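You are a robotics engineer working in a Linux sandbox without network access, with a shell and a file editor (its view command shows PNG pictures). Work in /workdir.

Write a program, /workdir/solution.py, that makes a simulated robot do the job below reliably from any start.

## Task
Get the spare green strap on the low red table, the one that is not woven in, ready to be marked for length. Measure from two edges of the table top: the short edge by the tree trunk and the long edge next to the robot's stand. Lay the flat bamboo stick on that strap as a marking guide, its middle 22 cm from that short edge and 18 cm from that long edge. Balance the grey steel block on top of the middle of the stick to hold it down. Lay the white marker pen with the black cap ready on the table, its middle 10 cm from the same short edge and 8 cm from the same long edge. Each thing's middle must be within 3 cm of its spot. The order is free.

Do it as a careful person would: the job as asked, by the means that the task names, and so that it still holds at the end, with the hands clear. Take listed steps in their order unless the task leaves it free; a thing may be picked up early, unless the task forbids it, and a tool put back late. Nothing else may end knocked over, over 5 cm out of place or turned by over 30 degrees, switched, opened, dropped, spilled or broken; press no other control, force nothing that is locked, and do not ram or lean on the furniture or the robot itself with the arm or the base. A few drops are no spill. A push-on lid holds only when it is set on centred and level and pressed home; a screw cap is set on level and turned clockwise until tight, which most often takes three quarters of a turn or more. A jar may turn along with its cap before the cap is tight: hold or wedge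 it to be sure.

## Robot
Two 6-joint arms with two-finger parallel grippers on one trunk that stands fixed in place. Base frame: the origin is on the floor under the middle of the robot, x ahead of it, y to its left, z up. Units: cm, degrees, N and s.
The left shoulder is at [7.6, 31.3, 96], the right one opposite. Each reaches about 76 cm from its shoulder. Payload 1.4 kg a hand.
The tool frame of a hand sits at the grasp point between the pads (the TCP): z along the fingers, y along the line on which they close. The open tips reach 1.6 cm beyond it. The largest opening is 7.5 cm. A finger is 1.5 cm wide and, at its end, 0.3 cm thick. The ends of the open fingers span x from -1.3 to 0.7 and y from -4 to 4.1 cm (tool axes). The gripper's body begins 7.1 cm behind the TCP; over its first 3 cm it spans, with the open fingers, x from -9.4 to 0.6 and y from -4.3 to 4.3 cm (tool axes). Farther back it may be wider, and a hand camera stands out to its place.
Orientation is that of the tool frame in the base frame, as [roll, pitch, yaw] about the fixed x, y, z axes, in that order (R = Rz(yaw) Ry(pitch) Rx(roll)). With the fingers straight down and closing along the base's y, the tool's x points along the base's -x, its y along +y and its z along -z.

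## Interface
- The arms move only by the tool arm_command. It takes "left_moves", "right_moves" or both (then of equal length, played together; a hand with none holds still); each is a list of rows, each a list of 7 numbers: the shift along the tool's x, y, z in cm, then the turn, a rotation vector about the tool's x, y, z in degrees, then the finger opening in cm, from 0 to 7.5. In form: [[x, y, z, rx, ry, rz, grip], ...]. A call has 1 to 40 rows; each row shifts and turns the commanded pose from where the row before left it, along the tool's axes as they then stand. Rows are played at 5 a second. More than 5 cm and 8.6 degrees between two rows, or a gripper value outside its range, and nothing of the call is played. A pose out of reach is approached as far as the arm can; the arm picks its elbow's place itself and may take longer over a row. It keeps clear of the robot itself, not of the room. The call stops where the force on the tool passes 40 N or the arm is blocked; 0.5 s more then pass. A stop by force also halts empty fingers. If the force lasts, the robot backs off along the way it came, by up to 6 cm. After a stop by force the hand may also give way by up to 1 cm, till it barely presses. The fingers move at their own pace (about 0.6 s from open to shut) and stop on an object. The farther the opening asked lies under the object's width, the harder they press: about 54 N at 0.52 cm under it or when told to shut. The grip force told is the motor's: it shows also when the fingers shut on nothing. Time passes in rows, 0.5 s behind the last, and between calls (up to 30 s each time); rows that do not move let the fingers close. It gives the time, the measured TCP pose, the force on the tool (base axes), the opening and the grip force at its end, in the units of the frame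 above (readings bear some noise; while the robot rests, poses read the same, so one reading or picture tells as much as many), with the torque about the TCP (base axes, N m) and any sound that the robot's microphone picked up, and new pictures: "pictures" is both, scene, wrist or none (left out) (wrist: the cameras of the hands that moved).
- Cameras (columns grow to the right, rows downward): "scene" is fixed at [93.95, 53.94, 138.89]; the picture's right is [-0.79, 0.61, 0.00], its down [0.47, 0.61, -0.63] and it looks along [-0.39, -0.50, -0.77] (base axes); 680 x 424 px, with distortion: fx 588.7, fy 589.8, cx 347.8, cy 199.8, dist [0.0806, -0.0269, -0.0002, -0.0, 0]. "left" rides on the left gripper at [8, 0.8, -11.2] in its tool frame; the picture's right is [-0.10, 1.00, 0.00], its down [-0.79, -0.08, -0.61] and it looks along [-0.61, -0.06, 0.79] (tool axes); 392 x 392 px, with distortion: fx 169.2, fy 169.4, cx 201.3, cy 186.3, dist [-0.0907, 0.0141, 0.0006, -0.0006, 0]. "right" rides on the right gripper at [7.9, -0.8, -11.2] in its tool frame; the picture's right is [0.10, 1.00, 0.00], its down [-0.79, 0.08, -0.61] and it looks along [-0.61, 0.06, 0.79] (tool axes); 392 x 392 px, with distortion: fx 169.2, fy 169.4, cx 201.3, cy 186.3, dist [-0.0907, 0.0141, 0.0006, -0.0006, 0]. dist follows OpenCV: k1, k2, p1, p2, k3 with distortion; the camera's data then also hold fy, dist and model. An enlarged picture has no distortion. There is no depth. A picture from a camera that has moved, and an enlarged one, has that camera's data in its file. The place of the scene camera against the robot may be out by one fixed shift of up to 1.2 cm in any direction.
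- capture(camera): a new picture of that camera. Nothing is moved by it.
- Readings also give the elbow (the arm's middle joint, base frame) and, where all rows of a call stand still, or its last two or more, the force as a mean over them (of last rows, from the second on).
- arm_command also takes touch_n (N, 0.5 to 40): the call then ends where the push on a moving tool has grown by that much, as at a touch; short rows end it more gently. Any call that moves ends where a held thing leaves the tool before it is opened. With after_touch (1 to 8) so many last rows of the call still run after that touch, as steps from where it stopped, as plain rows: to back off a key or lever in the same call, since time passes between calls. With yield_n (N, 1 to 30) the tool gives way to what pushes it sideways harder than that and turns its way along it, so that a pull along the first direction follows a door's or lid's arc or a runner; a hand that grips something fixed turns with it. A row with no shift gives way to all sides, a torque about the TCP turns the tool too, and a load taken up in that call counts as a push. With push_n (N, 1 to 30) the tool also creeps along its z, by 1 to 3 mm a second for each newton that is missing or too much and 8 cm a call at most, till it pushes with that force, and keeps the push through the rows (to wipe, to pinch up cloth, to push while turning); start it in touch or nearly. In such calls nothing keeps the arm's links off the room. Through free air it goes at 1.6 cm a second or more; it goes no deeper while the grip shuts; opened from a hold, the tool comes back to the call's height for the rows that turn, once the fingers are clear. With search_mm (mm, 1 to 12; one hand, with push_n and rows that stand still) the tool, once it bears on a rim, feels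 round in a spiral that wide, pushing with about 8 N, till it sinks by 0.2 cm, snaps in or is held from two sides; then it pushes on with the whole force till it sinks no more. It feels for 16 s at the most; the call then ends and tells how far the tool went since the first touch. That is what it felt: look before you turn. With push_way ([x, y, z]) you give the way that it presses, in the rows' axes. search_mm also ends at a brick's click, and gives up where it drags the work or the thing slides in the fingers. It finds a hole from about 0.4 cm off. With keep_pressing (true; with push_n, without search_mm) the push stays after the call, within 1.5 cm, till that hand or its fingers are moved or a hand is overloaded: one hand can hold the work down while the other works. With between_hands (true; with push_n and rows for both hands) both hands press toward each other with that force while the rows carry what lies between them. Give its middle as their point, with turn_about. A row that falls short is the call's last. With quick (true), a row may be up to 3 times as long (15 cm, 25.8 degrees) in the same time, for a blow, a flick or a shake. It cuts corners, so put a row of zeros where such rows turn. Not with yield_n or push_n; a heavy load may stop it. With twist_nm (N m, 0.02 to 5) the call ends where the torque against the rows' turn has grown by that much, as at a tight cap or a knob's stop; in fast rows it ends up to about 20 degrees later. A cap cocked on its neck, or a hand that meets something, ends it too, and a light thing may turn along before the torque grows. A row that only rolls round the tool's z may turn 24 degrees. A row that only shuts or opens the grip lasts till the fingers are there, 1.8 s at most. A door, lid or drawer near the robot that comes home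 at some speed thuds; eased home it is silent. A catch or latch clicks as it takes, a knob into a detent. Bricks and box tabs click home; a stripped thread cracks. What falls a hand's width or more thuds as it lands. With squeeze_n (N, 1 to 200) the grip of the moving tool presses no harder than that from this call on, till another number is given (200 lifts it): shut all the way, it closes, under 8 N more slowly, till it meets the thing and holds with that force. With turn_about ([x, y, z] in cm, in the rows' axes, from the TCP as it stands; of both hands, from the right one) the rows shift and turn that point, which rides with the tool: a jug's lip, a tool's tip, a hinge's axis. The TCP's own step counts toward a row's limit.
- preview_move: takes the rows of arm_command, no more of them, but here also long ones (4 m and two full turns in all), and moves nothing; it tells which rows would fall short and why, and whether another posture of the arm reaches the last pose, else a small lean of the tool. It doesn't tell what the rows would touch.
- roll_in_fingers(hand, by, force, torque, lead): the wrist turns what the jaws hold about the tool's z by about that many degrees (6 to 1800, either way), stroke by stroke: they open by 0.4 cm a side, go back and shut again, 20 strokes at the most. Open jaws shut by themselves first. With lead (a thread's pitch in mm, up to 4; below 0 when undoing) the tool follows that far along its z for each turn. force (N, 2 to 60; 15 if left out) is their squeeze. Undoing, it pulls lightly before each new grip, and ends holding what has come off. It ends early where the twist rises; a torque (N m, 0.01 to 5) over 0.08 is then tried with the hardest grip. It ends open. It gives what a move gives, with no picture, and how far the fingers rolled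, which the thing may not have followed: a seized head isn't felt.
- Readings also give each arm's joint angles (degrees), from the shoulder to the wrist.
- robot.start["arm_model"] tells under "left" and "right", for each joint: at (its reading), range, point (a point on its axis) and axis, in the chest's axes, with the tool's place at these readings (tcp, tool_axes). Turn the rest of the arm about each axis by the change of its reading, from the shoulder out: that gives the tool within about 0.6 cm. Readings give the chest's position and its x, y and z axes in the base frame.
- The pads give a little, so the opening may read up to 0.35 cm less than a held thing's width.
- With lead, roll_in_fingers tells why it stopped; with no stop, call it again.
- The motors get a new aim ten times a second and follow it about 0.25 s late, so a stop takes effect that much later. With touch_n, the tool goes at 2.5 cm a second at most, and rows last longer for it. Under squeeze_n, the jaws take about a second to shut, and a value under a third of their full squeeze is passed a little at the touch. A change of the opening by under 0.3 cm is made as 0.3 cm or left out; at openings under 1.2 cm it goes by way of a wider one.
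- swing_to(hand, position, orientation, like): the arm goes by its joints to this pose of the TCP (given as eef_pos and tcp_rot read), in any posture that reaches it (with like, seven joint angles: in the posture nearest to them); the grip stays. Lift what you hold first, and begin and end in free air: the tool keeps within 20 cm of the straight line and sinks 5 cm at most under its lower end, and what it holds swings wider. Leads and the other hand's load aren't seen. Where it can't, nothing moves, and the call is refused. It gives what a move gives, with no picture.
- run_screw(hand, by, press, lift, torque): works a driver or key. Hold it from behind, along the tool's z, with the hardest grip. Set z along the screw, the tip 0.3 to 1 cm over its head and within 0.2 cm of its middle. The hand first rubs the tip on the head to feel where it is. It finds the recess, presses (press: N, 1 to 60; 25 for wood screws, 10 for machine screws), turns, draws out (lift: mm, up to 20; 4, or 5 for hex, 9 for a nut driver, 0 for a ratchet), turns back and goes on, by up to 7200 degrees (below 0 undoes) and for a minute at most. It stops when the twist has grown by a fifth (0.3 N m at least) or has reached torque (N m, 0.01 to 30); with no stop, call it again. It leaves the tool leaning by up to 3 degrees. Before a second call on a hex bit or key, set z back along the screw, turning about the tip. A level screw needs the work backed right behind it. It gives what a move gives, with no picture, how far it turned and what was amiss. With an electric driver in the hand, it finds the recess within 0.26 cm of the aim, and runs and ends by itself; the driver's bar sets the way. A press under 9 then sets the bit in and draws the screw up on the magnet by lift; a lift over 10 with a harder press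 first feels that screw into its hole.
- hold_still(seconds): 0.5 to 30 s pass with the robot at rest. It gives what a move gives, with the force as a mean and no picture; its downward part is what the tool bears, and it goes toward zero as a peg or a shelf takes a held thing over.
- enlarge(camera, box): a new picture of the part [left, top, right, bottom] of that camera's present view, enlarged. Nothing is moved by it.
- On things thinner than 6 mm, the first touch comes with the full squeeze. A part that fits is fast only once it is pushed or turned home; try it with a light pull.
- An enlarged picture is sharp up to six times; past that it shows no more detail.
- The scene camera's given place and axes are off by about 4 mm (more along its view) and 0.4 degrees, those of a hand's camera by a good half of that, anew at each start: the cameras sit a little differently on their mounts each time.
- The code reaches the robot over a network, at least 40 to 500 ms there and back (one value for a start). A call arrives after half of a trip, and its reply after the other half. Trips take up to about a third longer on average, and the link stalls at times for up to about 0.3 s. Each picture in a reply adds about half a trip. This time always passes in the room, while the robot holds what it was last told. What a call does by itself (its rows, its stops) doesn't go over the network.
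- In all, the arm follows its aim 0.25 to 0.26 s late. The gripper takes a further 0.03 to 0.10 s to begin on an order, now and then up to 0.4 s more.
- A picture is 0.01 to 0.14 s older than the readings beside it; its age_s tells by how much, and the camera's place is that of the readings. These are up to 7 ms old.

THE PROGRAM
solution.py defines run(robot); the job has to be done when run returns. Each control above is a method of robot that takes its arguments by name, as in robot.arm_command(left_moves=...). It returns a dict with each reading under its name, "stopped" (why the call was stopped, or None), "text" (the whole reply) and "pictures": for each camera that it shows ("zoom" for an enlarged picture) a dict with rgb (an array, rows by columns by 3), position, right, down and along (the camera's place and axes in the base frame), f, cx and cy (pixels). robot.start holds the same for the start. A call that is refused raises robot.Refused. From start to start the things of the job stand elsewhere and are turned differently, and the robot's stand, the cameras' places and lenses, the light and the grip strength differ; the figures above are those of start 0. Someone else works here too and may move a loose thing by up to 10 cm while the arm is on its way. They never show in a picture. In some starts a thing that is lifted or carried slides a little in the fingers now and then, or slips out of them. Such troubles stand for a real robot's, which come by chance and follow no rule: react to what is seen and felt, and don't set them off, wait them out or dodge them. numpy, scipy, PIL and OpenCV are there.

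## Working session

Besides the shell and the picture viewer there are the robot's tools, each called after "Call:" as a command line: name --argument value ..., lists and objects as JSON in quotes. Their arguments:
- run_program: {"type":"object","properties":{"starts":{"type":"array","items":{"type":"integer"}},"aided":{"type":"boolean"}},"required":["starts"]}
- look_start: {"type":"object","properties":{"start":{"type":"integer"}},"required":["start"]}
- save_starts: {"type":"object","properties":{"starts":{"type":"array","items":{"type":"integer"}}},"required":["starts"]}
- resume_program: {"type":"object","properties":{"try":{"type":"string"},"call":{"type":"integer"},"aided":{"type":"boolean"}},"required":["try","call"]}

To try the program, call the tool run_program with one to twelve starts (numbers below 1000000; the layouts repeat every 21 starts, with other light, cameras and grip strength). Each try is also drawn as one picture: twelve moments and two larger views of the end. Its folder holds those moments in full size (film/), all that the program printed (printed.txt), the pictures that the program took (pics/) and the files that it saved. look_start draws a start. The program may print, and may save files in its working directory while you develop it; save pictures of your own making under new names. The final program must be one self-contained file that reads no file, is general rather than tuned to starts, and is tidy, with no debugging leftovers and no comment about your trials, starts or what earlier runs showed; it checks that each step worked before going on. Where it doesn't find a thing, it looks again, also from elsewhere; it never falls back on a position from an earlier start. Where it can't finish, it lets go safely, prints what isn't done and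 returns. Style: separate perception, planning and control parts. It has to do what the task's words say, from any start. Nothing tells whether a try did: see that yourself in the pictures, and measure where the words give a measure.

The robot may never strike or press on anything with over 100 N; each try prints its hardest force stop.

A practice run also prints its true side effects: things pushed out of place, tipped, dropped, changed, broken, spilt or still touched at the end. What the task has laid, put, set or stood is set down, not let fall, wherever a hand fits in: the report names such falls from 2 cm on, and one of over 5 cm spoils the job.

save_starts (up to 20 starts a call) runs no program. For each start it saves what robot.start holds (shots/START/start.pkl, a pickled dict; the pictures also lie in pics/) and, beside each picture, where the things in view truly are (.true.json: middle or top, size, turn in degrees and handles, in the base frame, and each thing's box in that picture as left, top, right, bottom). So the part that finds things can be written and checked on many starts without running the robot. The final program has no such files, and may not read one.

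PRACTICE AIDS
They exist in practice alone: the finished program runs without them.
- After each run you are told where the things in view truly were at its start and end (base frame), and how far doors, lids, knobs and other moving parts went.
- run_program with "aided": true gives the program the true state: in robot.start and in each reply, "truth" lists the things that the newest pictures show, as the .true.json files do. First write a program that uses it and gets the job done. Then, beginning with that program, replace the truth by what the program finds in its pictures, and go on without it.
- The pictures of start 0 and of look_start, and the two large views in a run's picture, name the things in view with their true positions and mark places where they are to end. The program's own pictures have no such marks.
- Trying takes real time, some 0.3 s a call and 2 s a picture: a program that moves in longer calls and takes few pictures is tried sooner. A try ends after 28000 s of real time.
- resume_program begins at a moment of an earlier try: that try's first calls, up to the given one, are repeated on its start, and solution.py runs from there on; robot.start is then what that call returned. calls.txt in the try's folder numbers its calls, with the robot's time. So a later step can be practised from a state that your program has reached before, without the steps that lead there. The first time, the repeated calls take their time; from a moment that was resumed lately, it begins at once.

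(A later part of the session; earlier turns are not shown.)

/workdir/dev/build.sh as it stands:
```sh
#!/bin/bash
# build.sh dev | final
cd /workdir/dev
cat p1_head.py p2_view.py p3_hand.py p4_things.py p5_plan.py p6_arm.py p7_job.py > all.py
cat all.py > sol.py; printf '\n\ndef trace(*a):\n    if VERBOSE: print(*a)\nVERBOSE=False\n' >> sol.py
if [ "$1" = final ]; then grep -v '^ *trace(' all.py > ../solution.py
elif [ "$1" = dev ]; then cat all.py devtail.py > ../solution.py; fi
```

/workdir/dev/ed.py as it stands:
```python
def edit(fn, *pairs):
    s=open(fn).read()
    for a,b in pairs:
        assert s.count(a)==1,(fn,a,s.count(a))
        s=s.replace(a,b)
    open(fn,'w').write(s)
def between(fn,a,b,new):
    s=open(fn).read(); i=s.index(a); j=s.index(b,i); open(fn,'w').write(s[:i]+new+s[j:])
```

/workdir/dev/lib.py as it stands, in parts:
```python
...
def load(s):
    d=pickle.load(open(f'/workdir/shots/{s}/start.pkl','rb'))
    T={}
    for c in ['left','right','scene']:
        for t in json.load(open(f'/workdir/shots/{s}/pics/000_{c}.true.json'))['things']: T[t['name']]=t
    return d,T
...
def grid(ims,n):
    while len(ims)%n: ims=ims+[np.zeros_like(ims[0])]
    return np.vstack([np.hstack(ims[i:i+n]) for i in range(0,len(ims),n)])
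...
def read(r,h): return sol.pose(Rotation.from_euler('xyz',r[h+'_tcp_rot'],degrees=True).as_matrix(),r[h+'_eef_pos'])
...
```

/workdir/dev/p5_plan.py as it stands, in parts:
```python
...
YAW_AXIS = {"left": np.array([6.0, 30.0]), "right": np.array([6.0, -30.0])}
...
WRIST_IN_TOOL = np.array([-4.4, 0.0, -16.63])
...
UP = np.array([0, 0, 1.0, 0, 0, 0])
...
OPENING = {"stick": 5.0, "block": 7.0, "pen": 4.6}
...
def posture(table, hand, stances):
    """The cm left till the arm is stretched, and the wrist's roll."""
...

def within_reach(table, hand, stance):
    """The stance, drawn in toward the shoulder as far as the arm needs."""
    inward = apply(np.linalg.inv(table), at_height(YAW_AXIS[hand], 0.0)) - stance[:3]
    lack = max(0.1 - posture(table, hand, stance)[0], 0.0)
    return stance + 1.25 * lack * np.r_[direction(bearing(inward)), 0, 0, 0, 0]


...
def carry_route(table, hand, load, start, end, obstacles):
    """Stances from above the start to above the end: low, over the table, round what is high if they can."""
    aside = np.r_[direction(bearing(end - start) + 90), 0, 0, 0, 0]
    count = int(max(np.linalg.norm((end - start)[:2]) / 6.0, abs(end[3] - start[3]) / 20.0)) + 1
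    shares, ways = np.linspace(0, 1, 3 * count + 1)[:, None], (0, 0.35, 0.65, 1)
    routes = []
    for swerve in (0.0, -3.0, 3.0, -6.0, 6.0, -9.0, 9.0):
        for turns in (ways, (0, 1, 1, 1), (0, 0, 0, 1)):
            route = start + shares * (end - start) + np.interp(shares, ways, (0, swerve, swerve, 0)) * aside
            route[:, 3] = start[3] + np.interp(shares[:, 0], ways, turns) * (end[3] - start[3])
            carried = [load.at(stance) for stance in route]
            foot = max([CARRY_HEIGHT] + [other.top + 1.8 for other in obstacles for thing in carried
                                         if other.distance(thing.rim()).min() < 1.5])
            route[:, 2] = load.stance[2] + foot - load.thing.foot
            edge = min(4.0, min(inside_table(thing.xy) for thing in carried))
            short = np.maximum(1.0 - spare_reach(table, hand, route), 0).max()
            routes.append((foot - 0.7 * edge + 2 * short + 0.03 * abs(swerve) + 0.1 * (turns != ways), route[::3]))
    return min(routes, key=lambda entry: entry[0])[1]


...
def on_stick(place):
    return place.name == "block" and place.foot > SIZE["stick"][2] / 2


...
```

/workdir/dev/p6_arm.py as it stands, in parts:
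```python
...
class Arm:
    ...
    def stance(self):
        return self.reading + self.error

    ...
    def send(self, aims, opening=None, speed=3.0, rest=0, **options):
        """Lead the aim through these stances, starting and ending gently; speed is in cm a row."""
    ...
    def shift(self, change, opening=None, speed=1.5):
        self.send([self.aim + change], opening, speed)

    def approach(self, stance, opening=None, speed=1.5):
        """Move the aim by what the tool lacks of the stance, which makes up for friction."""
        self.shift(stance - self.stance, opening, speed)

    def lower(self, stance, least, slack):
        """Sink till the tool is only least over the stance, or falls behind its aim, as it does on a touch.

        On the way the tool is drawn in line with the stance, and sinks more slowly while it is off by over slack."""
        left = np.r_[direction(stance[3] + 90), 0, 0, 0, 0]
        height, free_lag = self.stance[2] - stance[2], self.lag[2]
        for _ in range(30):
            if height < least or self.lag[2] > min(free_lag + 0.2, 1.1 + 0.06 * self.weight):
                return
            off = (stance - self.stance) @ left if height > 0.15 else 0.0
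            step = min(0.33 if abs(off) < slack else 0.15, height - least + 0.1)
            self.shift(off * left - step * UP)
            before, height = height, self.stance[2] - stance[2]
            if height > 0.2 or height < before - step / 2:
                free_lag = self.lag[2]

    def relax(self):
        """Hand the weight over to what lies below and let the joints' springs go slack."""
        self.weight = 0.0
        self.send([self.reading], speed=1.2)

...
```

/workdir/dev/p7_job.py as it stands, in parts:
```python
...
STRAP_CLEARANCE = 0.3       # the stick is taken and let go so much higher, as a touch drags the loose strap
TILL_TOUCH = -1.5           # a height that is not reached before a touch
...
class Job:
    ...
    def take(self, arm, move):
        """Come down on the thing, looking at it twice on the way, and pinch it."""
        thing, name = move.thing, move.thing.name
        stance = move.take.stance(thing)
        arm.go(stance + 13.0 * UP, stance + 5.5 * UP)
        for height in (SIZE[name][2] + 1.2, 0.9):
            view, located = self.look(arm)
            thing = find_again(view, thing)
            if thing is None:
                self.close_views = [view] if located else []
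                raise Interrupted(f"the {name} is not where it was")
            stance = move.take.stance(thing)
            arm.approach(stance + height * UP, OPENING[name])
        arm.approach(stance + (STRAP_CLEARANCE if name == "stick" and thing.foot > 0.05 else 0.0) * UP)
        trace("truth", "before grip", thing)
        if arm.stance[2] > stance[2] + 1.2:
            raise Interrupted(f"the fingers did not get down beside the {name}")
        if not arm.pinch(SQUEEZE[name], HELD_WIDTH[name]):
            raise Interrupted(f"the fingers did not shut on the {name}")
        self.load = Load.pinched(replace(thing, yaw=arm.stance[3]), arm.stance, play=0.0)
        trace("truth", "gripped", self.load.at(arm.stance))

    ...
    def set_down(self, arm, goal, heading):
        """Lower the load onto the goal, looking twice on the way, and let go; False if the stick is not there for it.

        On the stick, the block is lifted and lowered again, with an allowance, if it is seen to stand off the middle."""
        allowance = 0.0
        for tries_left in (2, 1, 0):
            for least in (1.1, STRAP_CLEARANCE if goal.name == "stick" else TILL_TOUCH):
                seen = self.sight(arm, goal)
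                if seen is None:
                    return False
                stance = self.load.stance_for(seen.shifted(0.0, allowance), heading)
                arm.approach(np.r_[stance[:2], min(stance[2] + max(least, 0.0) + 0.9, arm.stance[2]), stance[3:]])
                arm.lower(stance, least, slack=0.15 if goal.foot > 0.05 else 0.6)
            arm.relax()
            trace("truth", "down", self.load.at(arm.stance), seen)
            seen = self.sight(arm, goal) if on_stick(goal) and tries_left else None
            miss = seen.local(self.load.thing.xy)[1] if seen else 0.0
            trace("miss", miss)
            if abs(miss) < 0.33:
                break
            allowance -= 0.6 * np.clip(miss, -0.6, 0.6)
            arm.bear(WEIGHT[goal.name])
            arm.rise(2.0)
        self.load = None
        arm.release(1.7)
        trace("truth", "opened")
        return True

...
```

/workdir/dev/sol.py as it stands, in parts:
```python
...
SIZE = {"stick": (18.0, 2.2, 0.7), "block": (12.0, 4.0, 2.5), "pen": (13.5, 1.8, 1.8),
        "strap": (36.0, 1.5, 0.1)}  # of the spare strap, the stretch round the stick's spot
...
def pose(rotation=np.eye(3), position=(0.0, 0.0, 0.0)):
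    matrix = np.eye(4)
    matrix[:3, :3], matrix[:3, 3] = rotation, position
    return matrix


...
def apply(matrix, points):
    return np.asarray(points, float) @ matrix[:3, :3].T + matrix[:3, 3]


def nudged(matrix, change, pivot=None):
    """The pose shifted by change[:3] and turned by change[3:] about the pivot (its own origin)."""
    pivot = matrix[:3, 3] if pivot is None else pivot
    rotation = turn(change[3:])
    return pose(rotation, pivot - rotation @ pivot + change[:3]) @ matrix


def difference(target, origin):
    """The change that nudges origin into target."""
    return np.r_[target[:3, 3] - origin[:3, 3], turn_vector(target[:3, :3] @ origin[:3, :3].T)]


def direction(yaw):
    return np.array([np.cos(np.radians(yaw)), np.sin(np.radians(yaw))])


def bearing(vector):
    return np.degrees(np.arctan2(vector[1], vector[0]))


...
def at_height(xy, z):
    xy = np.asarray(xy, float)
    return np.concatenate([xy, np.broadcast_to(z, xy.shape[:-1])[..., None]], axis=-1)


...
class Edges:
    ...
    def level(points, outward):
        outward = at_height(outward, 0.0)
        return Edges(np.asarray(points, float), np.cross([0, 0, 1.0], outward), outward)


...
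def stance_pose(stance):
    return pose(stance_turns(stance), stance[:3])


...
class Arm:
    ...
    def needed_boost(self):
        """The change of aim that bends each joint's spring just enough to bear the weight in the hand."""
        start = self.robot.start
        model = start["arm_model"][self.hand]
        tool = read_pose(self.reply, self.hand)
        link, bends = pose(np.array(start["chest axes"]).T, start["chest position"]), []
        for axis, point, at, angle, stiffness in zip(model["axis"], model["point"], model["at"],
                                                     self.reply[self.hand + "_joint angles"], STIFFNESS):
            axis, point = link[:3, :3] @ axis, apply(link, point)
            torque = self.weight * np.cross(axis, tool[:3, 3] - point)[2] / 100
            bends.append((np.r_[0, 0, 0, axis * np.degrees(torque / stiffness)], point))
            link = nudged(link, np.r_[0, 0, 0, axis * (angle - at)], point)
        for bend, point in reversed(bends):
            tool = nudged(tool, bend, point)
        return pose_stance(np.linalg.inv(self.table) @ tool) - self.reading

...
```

```bash
cd /workdir/dev; grep -n '^\[' ../runs/013_start58/out.txt | cut -c1-220; grep -n '^move' ../runs/013_start58/out.txt | cut -c1-200
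```

```text
9:[5s] layout stick(5.34,28.47 y2.2 f0.00) block(-13.62,11.65 y92.3 f0.00) pen(-17.21,-25.88 y91.0 f0.00) strap(-3.95,9.36 y21.0 f0.00) ['stick', 'block', 'pen']
64:[65s] layout stick(5.48,28.48 y1.3 f0.00) block(-10.25,-2.06 y0.7 f-0.00) pen(-17.28,-26.00 y91.3 f0.00) strap(-3.95,9.36 y21.5 f0.00) ['stick', 'block', 'pen']
109:[108s] layout stick(-4.89,9.75 y20.5 f0.10) block(-10.15,-1.87 y0.8 f-0.00) pen(-17.23,-25.87 y91.3 f0.00) strap(-4.08,9.71 y21.0 f0.00) ['block', 'pen']
167:[161s] layout stick(-5.17,10.71 y20.4 f0.00) block(-4.72,10.61 y21.1 f0.70) pen(-17.21,-26.03 y91.4 f0.00) strap(-4.03,9.59 y20.0 f0.00) ['stick', 'block', 'pen']
217:[214s] layout stick(-4.94,10.67 y19.8 f0.00) block(-9.21,18.11 y15.5 f-0.00) pen(-17.24,-26.07 y91.3 f0.00) strap(-3.99,9.48 y18.5 f0.00) ['stick', 'block', 'pen']
268:[261s] layout stick(-3.60,8.92 y17.5 f0.10) block(-9.16,18.07 y15.5 f-0.00) pen(-17.21,-26.06 y91.1 f0.00) strap(-3.85,9.05 y18.5 f0.00) ['block', 'pen']
350:[334s] layout stick(-3.78,8.84 y17.6 f0.10) block(-3.77,9.09 y17.7 f0.80) pen(-17.17,-26.07 y91.2 f0.00) strap(-3.82,8.95 y18.5 f0.00) ['pen']
403:[398s] layout stick(-3.81,8.83 y17.7 f0.10) block(-3.73,9.08 y17.7 f0.80) pen(-13.52,21.43 y239.0 f-0.00) strap(-3.82,8.95 y18.5 f0.00) []
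10:move right block(-13.62,11.65 y92.3 f0.00) h92 o0.0 t20 l0 -> block(-10.00,-2.00 y0.0 f0.00) h0 o0.0 t20 l0 cost 4.3
65:move left stick(5.48,28.48 y1.3 f0.00) h1 o-1.5 t30 l0 -> stick(-3.95,9.36 y21.5 f0.10) h22 o-1.5 t30 l0 cost 2.8
110:move right block(-10.15,-1.87 y0.8 f-0.00) h1 o0.0 t20 l0 -> block(-4.84,9.63 y20.5 f0.80) h20 o0.0 t20 l0 cost 0.0
168:move right block(-4.72,10.61 y21.1 f0.70) h21 o0.0 t20 l0 -> block(-10.00,18.00 y15.0 f0.00) h15 o0.0 t20 l0 cost 11.0
218:move right stick(-4.94,10.67 y19.8 f0.00) h20 o0.0 t15 l0 -> stick(-3.99,9.48 y18.5 f0.10) h18 o0.0 t15 l0 cost 0.3
269:move right block(-9.16,18.07 y15.5 f-0.00) h16 o0.0 t20 l0 -> block(-3.62,9.00 y17.5 f0.80) h18 o0.0 t20 l0 cost 0.0
351:move right pen(-17.17,-26.07 y91.2 f0.00) h-89 o0.0 t20 l0 -> pen(-14.00,21.50 y60.0 f0.00) h60 o0.0 t20 l0 cost 0.2
```

```bash
cd /workdir/dev; sed -n 66,104p ../runs/013_start58/out.txt | cut -c1-200
```

```text
  send r [-18.52 -19.86  25.34  -0.19  10.21  -0.35] lag [ 0.04 -0.04 -0.23 -0.19  0.21 -0.35] w7.37 F[ 3.  0. -1.]
  send l [ 3.52 28.39  7.64  1.27 30.13  0.23] lag [-0.12 -0.05  0.51  0.01  0.13  0.23] w7.49 F[-7.  1.  6.]
  look#9 l q0.88 err [-1.59 -0.43  0.37  3.36 -2.82 -2.41]
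again 0.95 [stick(4.51,28.76 y2.5 f0.00) 1.00] [stick(4.53,28.78 y2.4 f0.00) 1.00]
  send l [ 2.88 28.85  3.52  2.18 30.4  -0.74] lag [ 0.1   0.12  0.49 -0.35  0.52 -0.51] w5.02 F[-4.  3.  3.]
  look#10 l q0.86 err [-1.42 -0.05  0.13  3.46 -2.99 -2.52]
again 0.95 [stick(4.60,28.78 y2.5 f0.00) 1.00] [stick(4.60,28.78 y2.3 f0.00) 0.99]
  send l [ 2.78 28.62  2.41  2.51 29.95  0.17] lag [ 0.13  0.04  0.36 -0.33  0.48 -0.34] w5.02 F[-4.  3.  4.]
  send l [ 3.   28.56  1.96  2.57 30.15  0.08] lag [ 0.38 -0.09  0.69 -0.26  0.63 -0.26] w5.02 F[-6.  3.  8.]
truth before grip stick(4.60,28.78 y2.5 f0.00)
  send l [ 3.04 28.62  1.93  2.73 30.16  0.33] lag [ 0.43 -0.03  0.66 -0.1   0.63 -0.01] w1.86 F[-4.  2.  5.]
truth gripped stick(4.60,28.70 y2.7 f0.00)
  send l [ 3.04 28.61  1.93  2.73 30.16  0.33] lag [ 0.43 -0.04  0.66 -0.1   0.63 -0.01] w1.86 F[-4.  1.  5.]
  send l [ 3.28 28.71  3.98  2.6  30.46  0.4 ] lag [-0.19  0.14 -0.61 -0.03 -0.33  0.08] w1.86 F[ 4. -2. -4.]
  send l [ 2.77 28.84  3.95  2.48 29.87  0.59] lag [-0.28  0.22 -0.98 -0.25 -0.29  0.26] w1.86 F[ 4. -2. -5.]
  send l [ 0.55 23.89  4.37  7.   29.26  0.53] lag [-0.38  0.23 -0.56 -0.43 -0.9   0.28] w1.86 F[ 1. -0. -3.]
  send l [-0.78 18.53  5.37 11.89 30.23 -0.51] lag [ 0.39 -0.17  0.44 -0.23  0.08 -0.67] w1.86 F[-2.  2.  1.]
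  send l [-3.16 13.62  5.32 16.48 30.03 -0.5 ] lag [ 0.13 -0.13  0.39 -0.33 -0.12 -0.59] w1.86 F[-7.  6.  6.]
  send l [-5.11  8.61  5.44 21.18 29.83 -0.5 ] lag [ 0.28 -0.18  0.51 -0.32 -0.32 -0.5 ] w1.86 F[-6.  8.  5.]
  look#11 l q0.81 err [-0.68  0.17 -0.62  4.48 -2.5  -0.69]
truth held stick(-2.91,9.51 y22.3 f2.88) 0.90 stick(-2.93,9.42 y22.2 f2.76)
  send l [-5.71  9.31  2.94 21.65 30.32  1.24] lag [-0.01  0.43 -0.46 -0.1  -0.33  0.74] w1.86 F[ 6. -6. -6.]
  look#12 l q0.72 err [-0.35 -0.1  -0.71  4.67 -2.33 -0.44]
truth held stick(-4.09,9.69 y22.0 f1.14) 0.94 stick(-3.92,9.71 y21.9 f1.03)
  send l [-5.5   8.94  2.45 21.64 30.58  0.57] lag [-0.27  0.65 -0.86  0.25 -0.24  1.31] w1.86 F[ 9. -9. -8.]
  send l [-4.87  8.21  3.27 21.49 30.97 -0.44] lag [0.24 0.2  0.11 0.1  0.15 0.3 ] w1.86 F[-2.  3.  1.]
  send l [-5.87  9.43  2.03 21.65 30.38  0.91] lag [-0.54  0.87 -0.98  0.27 -0.44  1.65] w1.86 F[ 7. -8. -8.]
  send l [-5.77  9.38  2.19 21.69 30.48  0.65] lag [ 0.1  -0.06  0.16  0.04  0.1  -0.25] w1.86 F[-3.  3.  3.]
truth down stick(-4.48,10.03 y21.9 f0.48) stick(-3.95,9.36 y21.5 f0.10)
miss 0.00
  send l [-5.67  9.24  2.3  21.69 30.58  0.48] lag [ 0.21 -0.19  0.27  0.03  0.19 -0.42] w5.36 F[ 0. -2.  0.]
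truth opened
  send l [-5.59  9.39  3.88 21.79 30.48  0.65] lag [-0.13  0.35 -0.69  0.07 -0.29  0.59] w5.36 F[ 6. -8. -6.]
  send l [-5.53  9.28 12.86 21.74 30.48  0.57] lag [-0.07  0.23 -0.71  0.02 -0.29  0.51] w5.36 F[ 2. -2. -2.]
truth risen
  send l [-14.98  18.96  22.52  -0.24   9.97   0.34] lag [ 0.02 -0.04 -0.48 -0.24 -0.03  0.34] w7.45 F[ 3. -5. -2.]
  send r [-15.16 -15.05  23.03   0.01  10.11   0.14] lag [-0.16 -0.05  0.03  0.01  0.11  0.14] w7.37 F[-4. -2.  2.]
  look#13 l q0.92 err [-1.02 -0.86 -0.05  4.43 -2.61 -0.28]
  look#14 r q0.93 err [-1.19 -0.66 -0.08 -0.63 -1.69  0.78]
```

```bash
cd /workdir/dev; ls; cat lib.py | head -40; python - <<'E'
import pickle
L=pickle.load(open('../runs/013_start58/log.pkl','rb'))
s=[e for e in L if e[0]=='send'][20]
print(s)
st=pickle.load(open('../shots/0/start.pkl','rb'))
print(st['arm_model']['left'])
E
```

```text
all.py
brief.sh
build.sh
col.py
devtail.py
ed.py
exp1.py
exp2.py
held.pkl
kin.py
kin0.py
lib.py
m0.png
m12.png
m18.png
m6.png
mont.py
mont2.py
ortho.py
p1_head.py
p2_view.bak
p2_view.py
p3_hand.py
p4_things.bak
p4_things.py
p5_plan.bak
p5_plan.py
p6_arm.bak
p6_arm.py
p7_job.bak
p7_job.py
reg.pkl
sol.py
straps.npy
summ.py
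t1.py
t_col.py
t_det.py
t_held0.py
t_held1.py
t_held2.py
t_held3.py
t_held4.py
t_lat.py
t_plan.py
t_ramp.py
t_reg.py
t_rel.py
t_shape.py
t_stick.py
t_stiff.py
t_stiff2.py
t_surv.py
t_table.py
t_vis.py
w.png
w_006_start14.png
w_006_start29.png
w_006_start3.png
import pickle, json, numpy as np, cv2
np.set_printoptions(precision=2,suppress=True,linewidth=200)
def load(s):
    d=pickle.load(open(f'/workdir/shots/{s}/start.pkl','rb'))
    T={}
    for c in ['left','right','scene']:
        for t in json.load(open(f'/workdir/shots/{s}/pics/000_{c}.true.json'))['things']: T[t['name']]=t
    return d,T
def proj(p,X):
    R=np.array([p['right'],p['down'],p['along']]); c=(X-p['position'])@R.T
    x=c[...,0]/c[...,2]; y=c[...,1]/c[...,2]
    k=p.get('dist',np.zeros(5)); r2=x*x+y*y; g=1+k[0]*r2+k[1]*r2*r2
    xd=x*g+2*k[2]*x*y+k[3]*(r2+2*x*x); yd=y*g+k[2]*(r2+2*y*y)+2*k[3]*x*y
    return np.stack([p['f']*xd+p['cx'],p.get('fy',p['f'])*yd+p['cy']],-1)
def grid(ims,n):
    while len(ims)%n: ims=ims+[np.zeros_like(ims[0])]
    return np.vstack([np.hstack(ims[i:i+n]) for i in range(0,len(ims),n)])
import sol
from scipy.spatial.transform import Rotation
def read(r,h): return sol.pose(Rotation.from_euler('xyz',r[h+'_tcp_rot'],degrees=True).as_matrix(),r[h+'_eef_pos'])
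NAMES={'stick':'bamboo packing stick','block':'steel weight','pen':'marker pen'}
def truth_things(T,F):
    Fi=np.linalg.inv(F); out={}
    for k,n in NAMES.items():
        if n in T:
            t=T[n]; out[k]=sol.Thing(k,sol.apply(Fi,t['centre'])[:2],t['yaw']-sol.bearing(F[:2,0]))
    return out
def handview(r,h,F):
    v=sol.View(r['pictures'][h]); Fi=np.linalg.inv(F); v.pose=Fi@v.pose; tool=Fi@read(r,h)
    for part in sol.hand_parts(r[h+'_grip_width']): v.hide(sol.apply(tool,part))
    return v,tool
def draw(v,edges,extra=()):
    im=v.rgb[:,:,::-1].copy(); im[v.clear==0]=im[v.clear==0]*0.7+np.array([70,0,0])
    for p in v.project(edges.points):
        if abs(p).max()<1e4: cv2.circle(im,tuple(np.rint(p).astype(int)),0,(255,255,0),-1)
    for t in extra:
        P=v.project(t.corners()[[1,3,7,5]]); cv2.polylines(im,[np.rint(P*8).astype(np.int32)],True,(255,0,0),1,cv2.LINE_AA,3)
    return im
def logged(run):
    L=pickle.load(open(f'/workdir/runs/{run}/log.pkl','rb')); V={}
('send', 'right', array([-6.48987314,  0.7330084 ,  5.51386773, -0.56985128, 24.43939344,
        3.25357593]), 9.2, array([[ 9.99438636e-01,  3.35024286e-02,  0.00000000e+00,
         4.92110683e+01],
       [-3.35024286e-02,  9.99438636e-01, -0.00000000e+00,
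        -1.58049785e+01],
       [-0.00000000e+00,  0.00000000e+00,  1.00000000e+00,
         5.24306776e+01],
       [ 0.00000000e+00,  0.00000000e+00,  0.00000000e+00,
         1.00000000e+00]]), {'right_eef_pos': [40.15, -15.89, 56.5], 'right_tcp_rot': [178.8, 20.5, 176.8], 'right_ft_force': [-3.7, -0.8, -2.6], 'right_wrist_torque': [-0.06, -0.03, -0.06], 'right_grip_width': 3.99, 'right_grip_force': 57.1, 'right_joint angles': [23.1, 69.9, 0.0, 110.0, -18.9, 97.9, 24.8], 'right_elbow': [30.59, -19.5, 105.06], "right joints allow a turn about the tool's z of": [90.0, -150.0]})
{'at': [-39.07, 54.79, 0.0, 102.86, 23.67, 90.69, -39.05], 'range': [[-148.0, 173.0], [-88.0, 118.0], [0.0, 0.0], [2.0, 175.0], [-88.0, 88.0], [2.0, 178.0], [-118.0, 118.0]], 'point': [[6.0, 30.0, -4.09], [7.55, 31.26, 0.0], [7.55, 31.26, 0.0], [24.3, 44.85, 15.22], [35.84, 54.23, -5.15], [38.78, 56.61, -12.64], [35.62, 54.1, -16.08]], 'axis': [[0.0, 0.0, -1.0], [-0.6303, 0.7763, 0.0], [0.0, 0.0, 0.0], [-0.6303, 0.7763, 0.0], [-0.6303, 0.7763, 0.0], [0.7761, 0.6302, -0.0228], [0.0253, 0.005, 0.9997]], 'slides': [False, False, False, False, False, False, False], 'tcp': [30.89, 54.04, -29.06], 'tool_axes': [[-0.9997, -0.0002, 0.0253], [-0.0004, 1.0, -0.005], [-0.0253, -0.005, -0.9997]]}
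```

```bash
cd /workdir/dev; cat > t_fric.py <<'E'
import pickle, numpy as np, sol, glob
from lib import *
import matplotlib; matplotlib.use('Agg'); import matplotlib.pyplot as plt
st=pickle.load(open('../shots/0/start.pkl','rb'))
def jac(hand,r):
    model=st['arm_model'][hand]; tool=read(r,hand)
    link=sol.pose(np.array(st['chest axes']).T,st['chest position']); cols=[]; tq=[]
    for axis,point,at,angle in zip(model['axis'],model['point'],model['at'],r[hand+'_joint angles']):
        axis,point=link[:3,:3]@axis,sol.apply(link,point)
        cols.append(np.r_[np.radians(np.cross(axis,tool[:3,3]-point)),axis]); tq.append(np.cross(axis,tool[:3,3]-point)[2]/100)
        link=sol.nudged(link,np.r_[0,0,0,axis*(angle-at)],point)
    return np.array(cols).T,np.array(tq)
D=[]
runs=sorted(glob.glob('../runs/01[0-3]*'))
for k,run in enumerate(runs):
    L=pickle.load(open(run+'/log.pkl','rb')); prev={}
    for e in L:
        if e[0]!='send': continue
        _,h,aim,w,table,r=e
        J,tq=jac(h,r); q=np.array(r[h+'_joint angles'])
        A=table@sol.stance_pose(aim)
        lag=np.linalg.lstsq(J,sol.difference(read(r,h),A),rcond=1e-6)[0]
        z=(np.linalg.inv(table)@read(r,h))[2,3]
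        if h in prev:
            D.append(dict(run=k,h=h,lag=lag,dq=q-prev[h][0],daim=q-lag-(prev[h][0]-prev[h][1]),w=w,z=z,tq=tq,q=q,plag=prev[h][1],pw=prev[h][2]))
        prev[h]=(q,lag,w)
pickle.dump(D,open('fric.pkl','wb'))
fig,ax=plt.subplots(2,3,figsize=(16,9))
for a,j in zip(ax.flat,[0,1,3,4,5,6]):
    S=[d for d in D if d['w']==0 and d['pw']==0]
    a.scatter([np.clip(d['daim'][j],-4,4) for d in S],[d['lag'][j] for d in S],c=[d['run']+(0.5 if d['h']=='left' else 0) for d in S],s=6,cmap='turbo'); a.set_title(str(j)); a.grid()
plt.savefig('w.png',dpi=80)
E
python t_fric.py
```

```text
Traceback (most recent call last):
  File "/workdir/dev/t_fric.py", line 3, in <module>
    import matplotlib; matplotlib.use('Agg'); import matplotlib.pyplot as plt
    ^^^^^^^^^^^^^^^^^
ModuleNotFoundError: No module named 'matplotlib'
```

```bash
cd /workdir/dev; sed -i '/matplotlib/d; /^fig,ax/,$d' t_fric.py; cat >> t_fric.py <<'E'
ims=[]
for j in [0,1,3,4,5,6]:
    im=np.full((400,500,3),255,np.uint8)
    for g in np.arange(-4,4.1,1): cv2.line(im,(int(250+g*60),0),(int(250+g*60),400),(200,200,200) if g else (0,0,0))
    for g in np.arange(-2,2.1,.5): cv2.line(im,(0,int(200-g*100)),(500,int(200-g*100)),(200,200,200) if g else (0,0,0))
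    for d in D:
        c=((255,0,0) if d['h']=='left' else (0,140,0)) if d['w']==0 else (0,0,255)
        cv2.circle(im,(int(250+60*np.clip(d['dq'][j],-4,4)),int(200-100*d['lag'][j])),1,c,-1)
    cv2.putText(im,str(j),(5,20),0,.7,(0,0,0),2); ims.append(im)
cv2.imwrite('w.png',grid(ims,3))
E
python t_fric.py
```

```text
(no output)
```

View /workdir/dev/w.png

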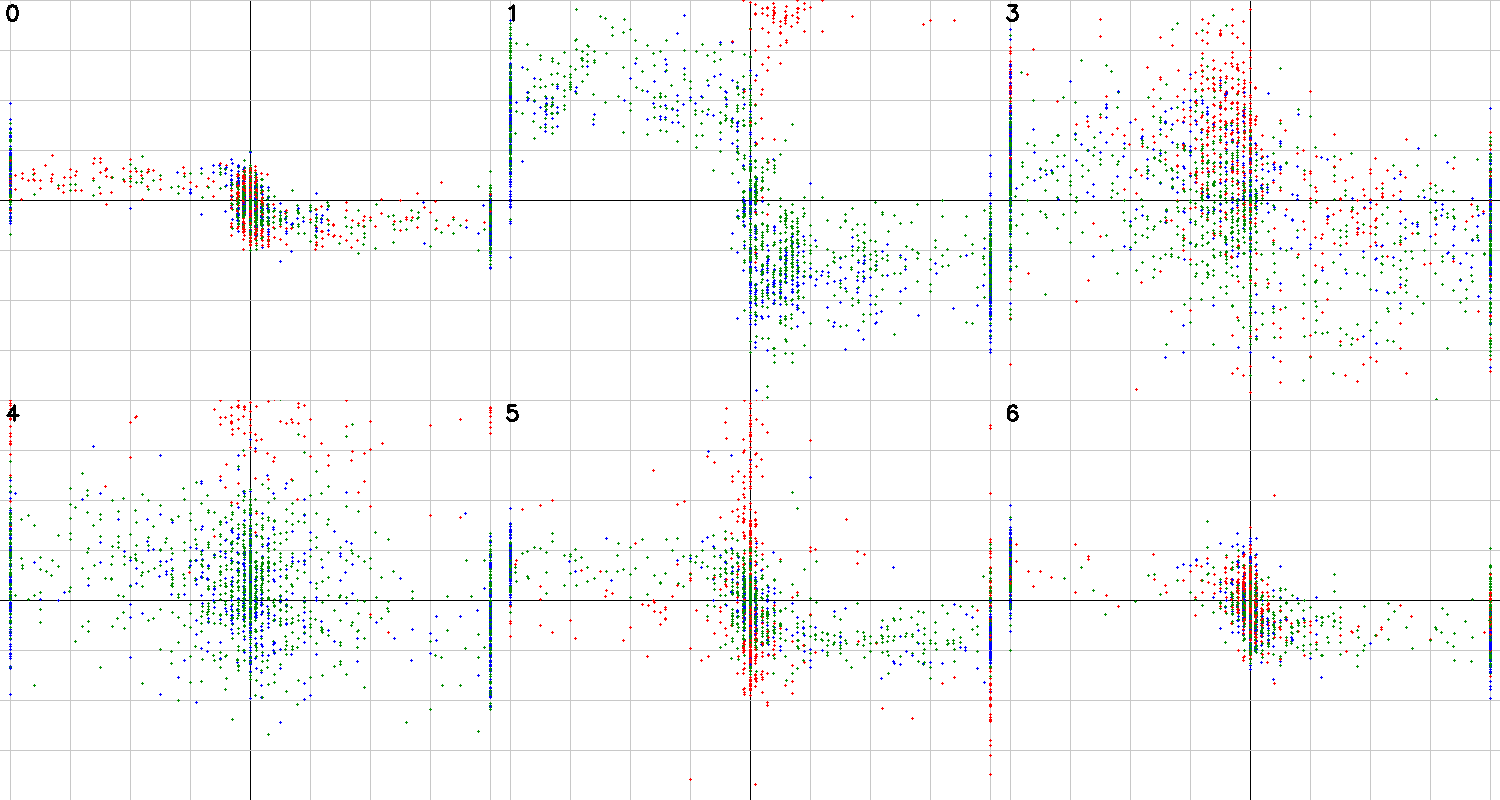

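```bash
cd /workdir/dev; cat > t_fric2.py <<'E'
import pickle,sys, numpy as np, glob
np.set_printoptions(precision=2,suppress=True,linewidth=200)
D=pickle.load(open('fric.pkl','rb')); runs=sorted(glob.glob('../runs/01[0-3]*'))
k=runs.index('../runs/013_start58')
S=[d for d in D if d['run']==k and d['h']=='left']
for d in S[3:26]: print('z%.2f'%d['z'],'q',d['q'][[0,1,3,4]],'daim',d['daim'][[0,1,3,4]],'dq',d['dq'][[0,1,3,4]],'lag',d['lag'][[0,1,3,4]])
E
python t_fric2.py
```

```text
z3.15 q [ 21.3  83.5  75.6 -10.6] daim [ 1.13  7.94 -8.15  1.69] dq [ 0.6  7.9 -7.6  0.5] lag [-0.33 -1.12  1.61 -1.23]
z2.28 q [22.5 85.4 73.4 -9.6] daim [ 1.07  1.56 -1.68  0.73] dq [ 1.2  1.9 -2.2  1. ] lag [-0.2  -0.78  1.09 -0.96]
z1.83 q [22.4 86.7 71.9 -9.5] daim [-0.2   1.59 -1.12 -0.47] dq [-0.1  1.3 -1.5  0.1] lag [-0.1  -1.07  0.71 -0.39]
z1.80 q [22.5 86.8 71.7 -9.3] daim [ 0.09 -0.05  0.11 -0.04] dq [ 0.1  0.1 -0.2  0.2] lag [-0.09 -0.92  0.4  -0.15]
z1.80 q [22.5 86.8 71.7 -9.3] daim [-0.01 -0.01  0.02 -0.01] dq [0. 0. 0. 0.] lag [-0.08 -0.91  0.38 -0.13]
z3.85 q [22.3 82.8 75.  -9.1] daim [-0.2  -5.89  4.22  0.18] dq [-0.2 -4.   3.3  0.2] lag [-0.09  0.97 -0.54 -0.11]
z3.82 q [22.4 82.3 76.2 -9. ] daim [ 0.12 -1.1   1.37  0.58] dq [ 0.1 -0.5  1.2  0.1] lag [-0.11  1.57 -0.7  -0.59]
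z4.24 q [29.4 82.1 74.2 -3.5] daim [ 7.04  0.69 -2.49  4.59] dq [ 7.  -0.2 -2.   5.5] lag [-0.14  0.68 -0.22  0.32]
z5.24 q [36.  82.9 68.2  4.3] daim [ 6.72  1.94 -6.02  8.09] dq [ 6.6  0.8 -6.   7.8] lag [-0.26 -0.46 -0.2   0.03]
z5.19 q [42.5 86.8 58.  15.6] daim [  6.39   4.29 -11.27  11.9 ] dq [  6.5   3.9 -10.2  11.3] lag [-0.15 -0.85  0.87 -0.57]
z5.31 q [48.3 96.4 35.2 34.3] daim [  5.91   9.48 -22.17  18.19] dq [  5.8   9.6 -22.8  18.7] lag [-0.26 -0.73  0.24 -0.06]
z3.56 q [48.9 95.  42.9 27.9] daim [ 0.65 -3.08  8.93 -7.08] dq [ 0.6 -1.4  7.7 -6.4] lag [-0.31  0.94 -0.99  0.62]
z3.16 q [48.9 94.7 44.8 25.4] daim [-0.16 -0.93  2.28 -2.95] dq [ 0.  -0.3  1.9 -2.5] lag [-0.15  1.58 -1.36  1.07]
z3.98 q [49.  94.7 42.8 26.3] daim [ 0.21  1.48 -2.87  1.51] dq [ 0.1  0.  -2.   0.9] lag [-0.26  0.1  -0.49  0.46]
z2.74 q [48.9 94.2 47.  24.1] daim [-0.26 -1.66  4.06 -2.54] dq [-0.1 -0.5  4.2 -2.2] lag [-0.11  1.26 -0.35  0.8 ]
z2.90 q [48.8 93.9 47.4 23.8] daim [-0.16  1.29 -0.31  0.8 ] dq [-0.1 -0.3  0.4 -0.3] lag [-0.05 -0.33  0.36 -0.3 ]
z3.01 q [48.9 94.  46.9 24.1] daim [ 0.08  0.04 -0.09  0.14] dq [ 0.1  0.1 -0.5  0.3] lag [-0.02 -0.27 -0.05 -0.14]
z4.59 q [48.7 90.4 50.7 24. ] daim [-0.07 -5.09  4.72 -0.61] dq [-0.2 -3.6  3.8 -0.1] lag [-0.16  1.21 -0.97  0.37]
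z13.57 q [48.7 74.  62.8 28.1] daim [ -0.02 -16.29  11.75   4.42] dq [  0.  -16.4  12.1   4.1] lag [-0.13  1.1  -0.62  0.05]
z23.23 q [ 41.6  40.7 102.   27.6] daim [ -7.38 -33.09  38.85  -0.03] dq [ -7.1 -33.3  39.2  -0.5] lag [ 0.15  0.89 -0.27 -0.42]
z25.25 q [-12.3  14.7 139.4  14. ] daim [-53.86 -25.92  36.96 -13.08] dq [-53.9 -26.   37.4 -13.6] lag [ 0.1   0.81  0.17 -0.94]
z23.14 q [ 39.6  39.8 104.   25.1] daim [ 52.45  26.65 -36.39  11.22] dq [ 51.9  25.1 -35.4  11.1] lag [-0.44 -0.74  1.16 -1.06]
z24.86 q [-12.   15.4 139.9  13. ] daim [-52.34 -26.11  37.29 -12.99] dq [-51.6 -24.4  35.9 -12.1] lag [ 0.3   0.98 -0.23 -0.17]
```

```bash
cd /workdir/dev; cp p6_arm.py p6_arm.v13; cp p7_job.py p7_job.v13; cp p5_plan.py p5_plan.v13; python - <<'E'
from ed import *
edit('p5_plan.py',('''def within_reach(table, hand, stance):
    """The stance, drawn in toward the shoulder as far as the arm needs."""
    inward = apply(np.linalg.inv(table), at_height(YAW_AXIS[hand], 0.0)) - stance[:3]
    lack = max(0.1 - posture(table, hand, stance)[0], 0.0)
    return stance + 1.25 * lack * np.r_[direction(bearing(inward)), 0, 0, 0, 0]
''','''def level(yaw):
    """The change of stance that is a level step of 1 cm."""
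    return np.r_[direction(yaw), 0, 0, 0, 0]


def arm_bearing(table, hand, stance):
    """The bearing from the shoulder to the wrist."""
    return bearing(apply(stance_pose(stance), WRIST_IN_TOOL) - apply(np.linalg.inv(table), at_height(YAW_AXIS[hand], 0.0)))


def within_reach(table, hand, stance):
    """The stance, drawn in toward the shoulder as far as the arm needs."""
    lack = max(0.1 - posture(table, hand, stance)[0], 0.0)
    return stance - 1.25 * lack * level(arm_bearing(table, hand, stance))
'''),("aside = np.r_[direction(bearing(end - start) + 90), 0, 0, 0, 0]","aside = level(bearing(end - start) + 90)"))
between('p6_arm.py','    def lower(self','    def relax(self','''    def line_up(self, stance, slack):
        """Get over the stance.  The tool ends by coming down, so friction holds the joints as it will further on."""
        for tries in range(3):
            lack = stance - self.stance
            if np.linalg.norm(lack[:2]) < (0.5 if tries else slack):
                return
            self.send([self.aim + lack + 4.0 * UP, self.aim + lack + 2.0 * UP], speed=1.5)

    def lower(self, stance, least, slack):
        """Sink till the tool is only least over the stance, or falls behind its aim, as it does on a touch.

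        On the way the tool is drawn in line with the stance, and sinks more slowly while it is off by over slack.
        That is done by swinging the arm round, as reaching in or out would make the tool bob."""
        left, swing = level(stance[3] + 90), level(arm_bearing(self.table, self.hand, stance) + 90)
        sideways = swing * (swing @ left) / max((swing @ left) ** 2, 0.25)
        height, free_lag = self.stance[2] - stance[2], self.lag[2]
        for _ in range(30):
            if height < least or self.lag[2] > min(free_lag + 0.2, 1.1 + 0.06 * self.weight):
                return
            off = (stance - self.stance) @ left if height > 0.15 else 0.0
            step = min(0.33 if abs(off) < slack else 0.15, height - least + 0.1)
            self.shift(np.clip(off, -0.6, 0.6) * sideways - step * UP)
            before, height = height, self.stance[2] - stance[2]
            if height > 0.2 or height < before - step / 2:
                free_lag = self.lag[2]

''')
edit('p7_job.py',
("arm.approach(stance + height * UP, OPENING[name])","arm.approach(stance + height * UP, OPENING[name], speed)"),
("for height in (SIZE[name][2] + 1.2, 0.9):","for height, speed in ((SIZE[name][2] + 1.2, 1.2), (0.9, 0.6)):"),
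("""thing.foot > 0.05 else 0.0) * UP)""","""thing.foot > 0.05 else 0.0) * UP, speed=0.25)"""),
("""        On the stick, the block is lifted and lowered again, with an allowance, if it is seen to stand off the middle.\"\"\"
        allowance = 0.0
""","""        What is stacked is lifted and lowered again, with an allowance, if it is seen to stand off the middle.\"\"\"
        stacked, allowance = goal.foot > 0.05, 0.0
"""),
("for least in (1.1, STRAP_CLEARANCE if goal.name == \"stick\" else TILL_TOUCH):","for slack, least in ((0.0, 1.1), (0.9, STRAP_CLEARANCE if goal.name == \"stick\" else TILL_TOUCH)):"),
("""                arm.approach(np.r_[stance[:2], min(stance[2] + max(least, 0.0) + 0.9, arm.stance[2]), stance[3:]])
                arm.lower(stance, least, slack=0.15 if goal.foot > 0.05 else 0.6)
""","""                arm.line_up(stance, slack)
                arm.lower(stance, least, slack=0.15 if stacked else 0.6)
"""),
("if on_stick(goal) and tries_left else None","if stacked and tries_left else None"))
E
grep -n "def approach" -A3 p6_arm.py; ./build.sh dev; python t_plan.py 0 0 0.5 2>&1 | cut -c1-200 | head -80
```

```text
111:    def approach(self, stance, opening=None, speed=1.5):
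112-        """Move the aim by what the tool lacks of the stance, which makes up for friction."""
113-        self.shift(stance - self.stance, opening, speed)
114-
0 Lb o0 t20 l0 h-88>-90 @-16,20 s4.3,12.4,5.5 c3.0 | Ls o-4 t30 l0 h2>21 @-4,10 s2.2,2.3,3.5 c3.0 | Rb o0 t30 l0 h90>21 @-4,10 s3.7,4.0,5.0 c3.0 | Rp o-2 t30 l0 h-88>60 @-14,22 s15.6,4.2,5.5 c3.0 3
1 Lb o0 t30 l8 h-88>-90 @-16,18 s4.4,11.1,5.7 c3.0 | Ls o-6 t40 l0 h2>-30 @-6,0 s3.3,4.2,4.8 c3.0 | Rs o0 t25 l0 h-30>21 @-4,10 s7.7,4.4,5.6 c3.0 | Rb o0 t25 l0 h90>21 @-4,10 s6.9,4.9,5.8 c3.0 | Rp o0
2 Ls o-2 t30 l0 h2>15 @-8,14 s6.6,4.1,4.4 c3.0 | Rs o0 t25 l0 h15>21 @-4,10 s4.7,4.4,5.6 c3.0 | Rb o0 t25 l-8 h92>21 @-4,10 s3.8,4.9,5.1 c3.0 | Rp o0 t25 l0 h92>60 @-14,22 s11.7,4.5,5.8 c3.0 2
3 Rb o0 t20 l0 h92>0 @-8,-2 s7.3,7.3,8.6 c3.0 | Rs o-2 t30 l0 h2>21 @-4,10 s2.2,5.2,3.5 c3.0 | Rb o0 t25 l0 h0>21 @-4,10 s9.0,2.7,3.6 c3.0 | Rp o0 t25 l0 h92>60 @-14,22 s13.7,4.0,5.3 c3.0 1
4 Ls o-3 t30 l0 h2>-90 @-12,16 s9.5,3.7,5.0 c3.0 | Rs o-2 t30 l0 h90>21 @-4,10 s2.7,3.3,3.9 c3.0 | Rb o0 t30 l0 h92>21 @-4,10 s7.7,2.5,3.4 c3.0 | Rp o-2 t30 l0 h-88>60 @-14,22 s10.2,4.0,5.4 c3.0 2
5 Lb o0 t20 l0 h-88>-90 @-16,18 s4.4,11.7,5.6 c3.0 | Ls o-6 t30 l0 h2>21 @-4,10 s1.8,2.8,3.1 c3.0 | Rb o0 t30 l0 h90>21 @-4,10 s5.0,4.0,5.0 c3.0 | Rp o-2 t30 l0 h-88>60 @-14,22 s2.8,4.2,4.0 c3.0 3
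6 Ls o-4 t30 l0 h2>-90 @-10,20 s4.3,6.3,5.6 c3.0 | Rs o0 t25 l0 h90>21 @-4,10 s3.8,6.4,5.1 c3.0 | Rb o0 t20 l0 h92>21 @-4,10 s9.7,5.2,6.1 c3.0 | Rp o0 t20 l0 h-88>60 @-14,22 s18.1,5.9,7.2 c3.0 2
7 Rb o0 t15 l0 h92>0 @-10,-2 s11.6,12.6,13.0 c3.0 | Ls o-2 t25 l0 h2>21 @-4,10 s11.6,3.6,4.8 c3.0 | Rb o0 t20 l0 h0>21 @-4,10 s14.1,4.4,5.3 c3.0 | Rp o0 t25 l0 h-88>60 @-14,22 s11.0,4.1,5.4 c3.0 1
8 Ls o-4 t30 l0 h2>21 @-4,10 s1.6,5.4,2.8 c3.0 | Lb o0 t25 l0 h-88>21 @-4,10 s15.7,2.7,3.6 c3.0 | Rp o-3 t35 l-7 h92>60 @-14,22 s2.6,3.5,3.9 c3.0 2
9 Rb o0 t20 l0 h92>0 @-10,-2 s7.3,14.1,8.6 c3.0 | Ls o-2 t25 l0 h2>21 @-4,10 s16.7,3.6,4.8 c3.0 | Rb o0 t20 l0 h0>21 @-4,10 s14.1,4.4,5.3 c3.0 | Rp o0 t25 l0 h-88>60 @-14,22 s19.4,4.1,5.4 c3.0 1
10 Rb o0 t20 l0 h92>0 @-10,-2 s8.5,13.4,9.8 c3.0 | Ls o-4 t40 l0 h2>15 @-8,16 s3.7,4.5,5.1 c3.0 | Rs o0 t20 l0 h15>21 @-4,10 s4.6,4.7,5.9 c3.0 | Rb o0 t20 l0 h0>21 @-4,10 s13.4,5.2,6.1 c3.0 | Rp o0 t2
11 Rb o0 t25 l0 h92>0 @-8,-2 s4.8,10.2,6.1 c3.0 | Ls o-4 t30 l0 h2>21 @-4,10 s3.0,2.3,3.5 c3.0 | Rb o0 t30 l0 h0>21 @-4,10 s11.6,4.0,5.0 c3.0 | Rp o-2 t30 l0 h-88>60 @-14,22 s13.5,4.2,5.5 c3.0 3
12 Ls o-2 t30 l0 h2>15 @-8,14 s8.5,4.1,5.4 c3.0 | Rs o0 t25 l0 h15>21 @-4,10 s4.7,4.4,5.6 c3.0 | Rb o0 t25 l0 h92>21 @-4,10 s4.4,4.9,5.6 c3.0 | Rp o0 t25 l0 h-88>60 @-14,22 s13.0,4.5,5.8 c3.0 2
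13 Rb o0 t25 l0 h92>0 @-10,-2 s4.6,13.6,5.9 c3.0 | Ls o0 t20 l0 h2>-105 @-14,18 s13.4,6.6,8.0 c3.0 | Rs o0 t25 l0 h75>21 @-4,10 s6.1,4.4,5.6 c3.0 | Rb o0 t25 l0 h0>21 @-4,10 s13.6,4.9,5.8 c3.0 | Rp o0
14 Lb o0 t30 l8 h-88>-105 @-16,18 s2.9,6.7,4.1 c3.0 | Ls o-6 t35 l0 h2>-15 @-8,0 s1.7,3.2,3.0 c3.0 | Rs o-3 t30 l0 h-15>21 @-4,10 s7.2,2.4,3.6 c3.0 | Rb o-2 t30 l0 h75>21 @-4,10 s3.9,1.5,2.5 c3.0 | Rp
15 Ls o-3 t40 l0 h2>-90 @-8,18 s2.1,4.4,3.5 c3.0 | Rs o-2 t25 l0 h90>21 @-4,10 s3.9,7.8,5.2 c3.0 | Rb o0 t20 l0 h92>21 @-4,10 s8.1,5.2,6.1 c3.0 | Rp o0 t20 l0 h-88>60 @-14,22 s11.0,5.9,7.2 c3.0 2
16 Rb o0 t20 l0 h92>0 @-10,-2 s10.9,16.1,12.3 c3.0 | Ls o-3 t30 l0 h2>21 @-4,10 s7.4,1.3,2.4 c3.0 | Rb o0 t20 l0 h0>21 @-4,10 s16.1,7.1,8.0 c3.0 | Rp o0 t20 l0 h-88>60 @-14,22 s21.0,5.9,7.2 c3.0 3
17 Lb o0 t20 l0 h-88>-90 @-16,18 s11.5,15.5,12.9 c3.0 | Ls o-4 t30 l0 h2>21 @-4,10 s1.5,5.3,2.8 c3.0 | Rb o0 t20 l0 h90>21 @-4,10 s5.5,4.4,5.3 c3.0 | Rp o0 t25 l0 h92>60 @-14,22 s20.7,4.1,5.4 c3.0 4
18 Ls o-6 t35 l0 h2>15 @-8,14 s1.7,6.7,3.0 c3.0 | Rs o0 t25 l0 h15>21 @-4,10 s4.7,4.4,5.6 c3.0 | Rb o0 t30 l-8 h92>21 @-4,10 s1.6,6.5,2.8 c3.0 | Rp o0 t25 l0 h92>60 @-14,22 s15.6,4.5,5.8 c3.0 2
19 Ls o-4 t30 l0 h2>30 @-2,22 s4.7,3.7,5.0 c3.0 | Rs o-2 t25 l0 h30>21 @-4,10 s4.0,11.8,5.3 c3.0 | Rb o0 t20 l0 h92>21 @-4,10 s11.3,9.3,10.4 c3.0 | Rp o0 t20 l0 h-88>60 @-14,22 s10.7,9.2,10.6 c3.0 2
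20 Rb o0 t20 l0 h92>0 @-10,-2 s4.4,7.9,5.6 c3.0 | Ls o-4 t40 l0 h2>15 @-8,14 s4.5,3.9,5.3 c3.0 | Rs o-2 t30 l0 h15>21 @-4,10 s3.8,3.3,4.6 c3.0 | Rb o0 t30 l0 h0>21 @-4,10 s11.0,2.5,3.4 c3.0 | Rp o-2 t
```

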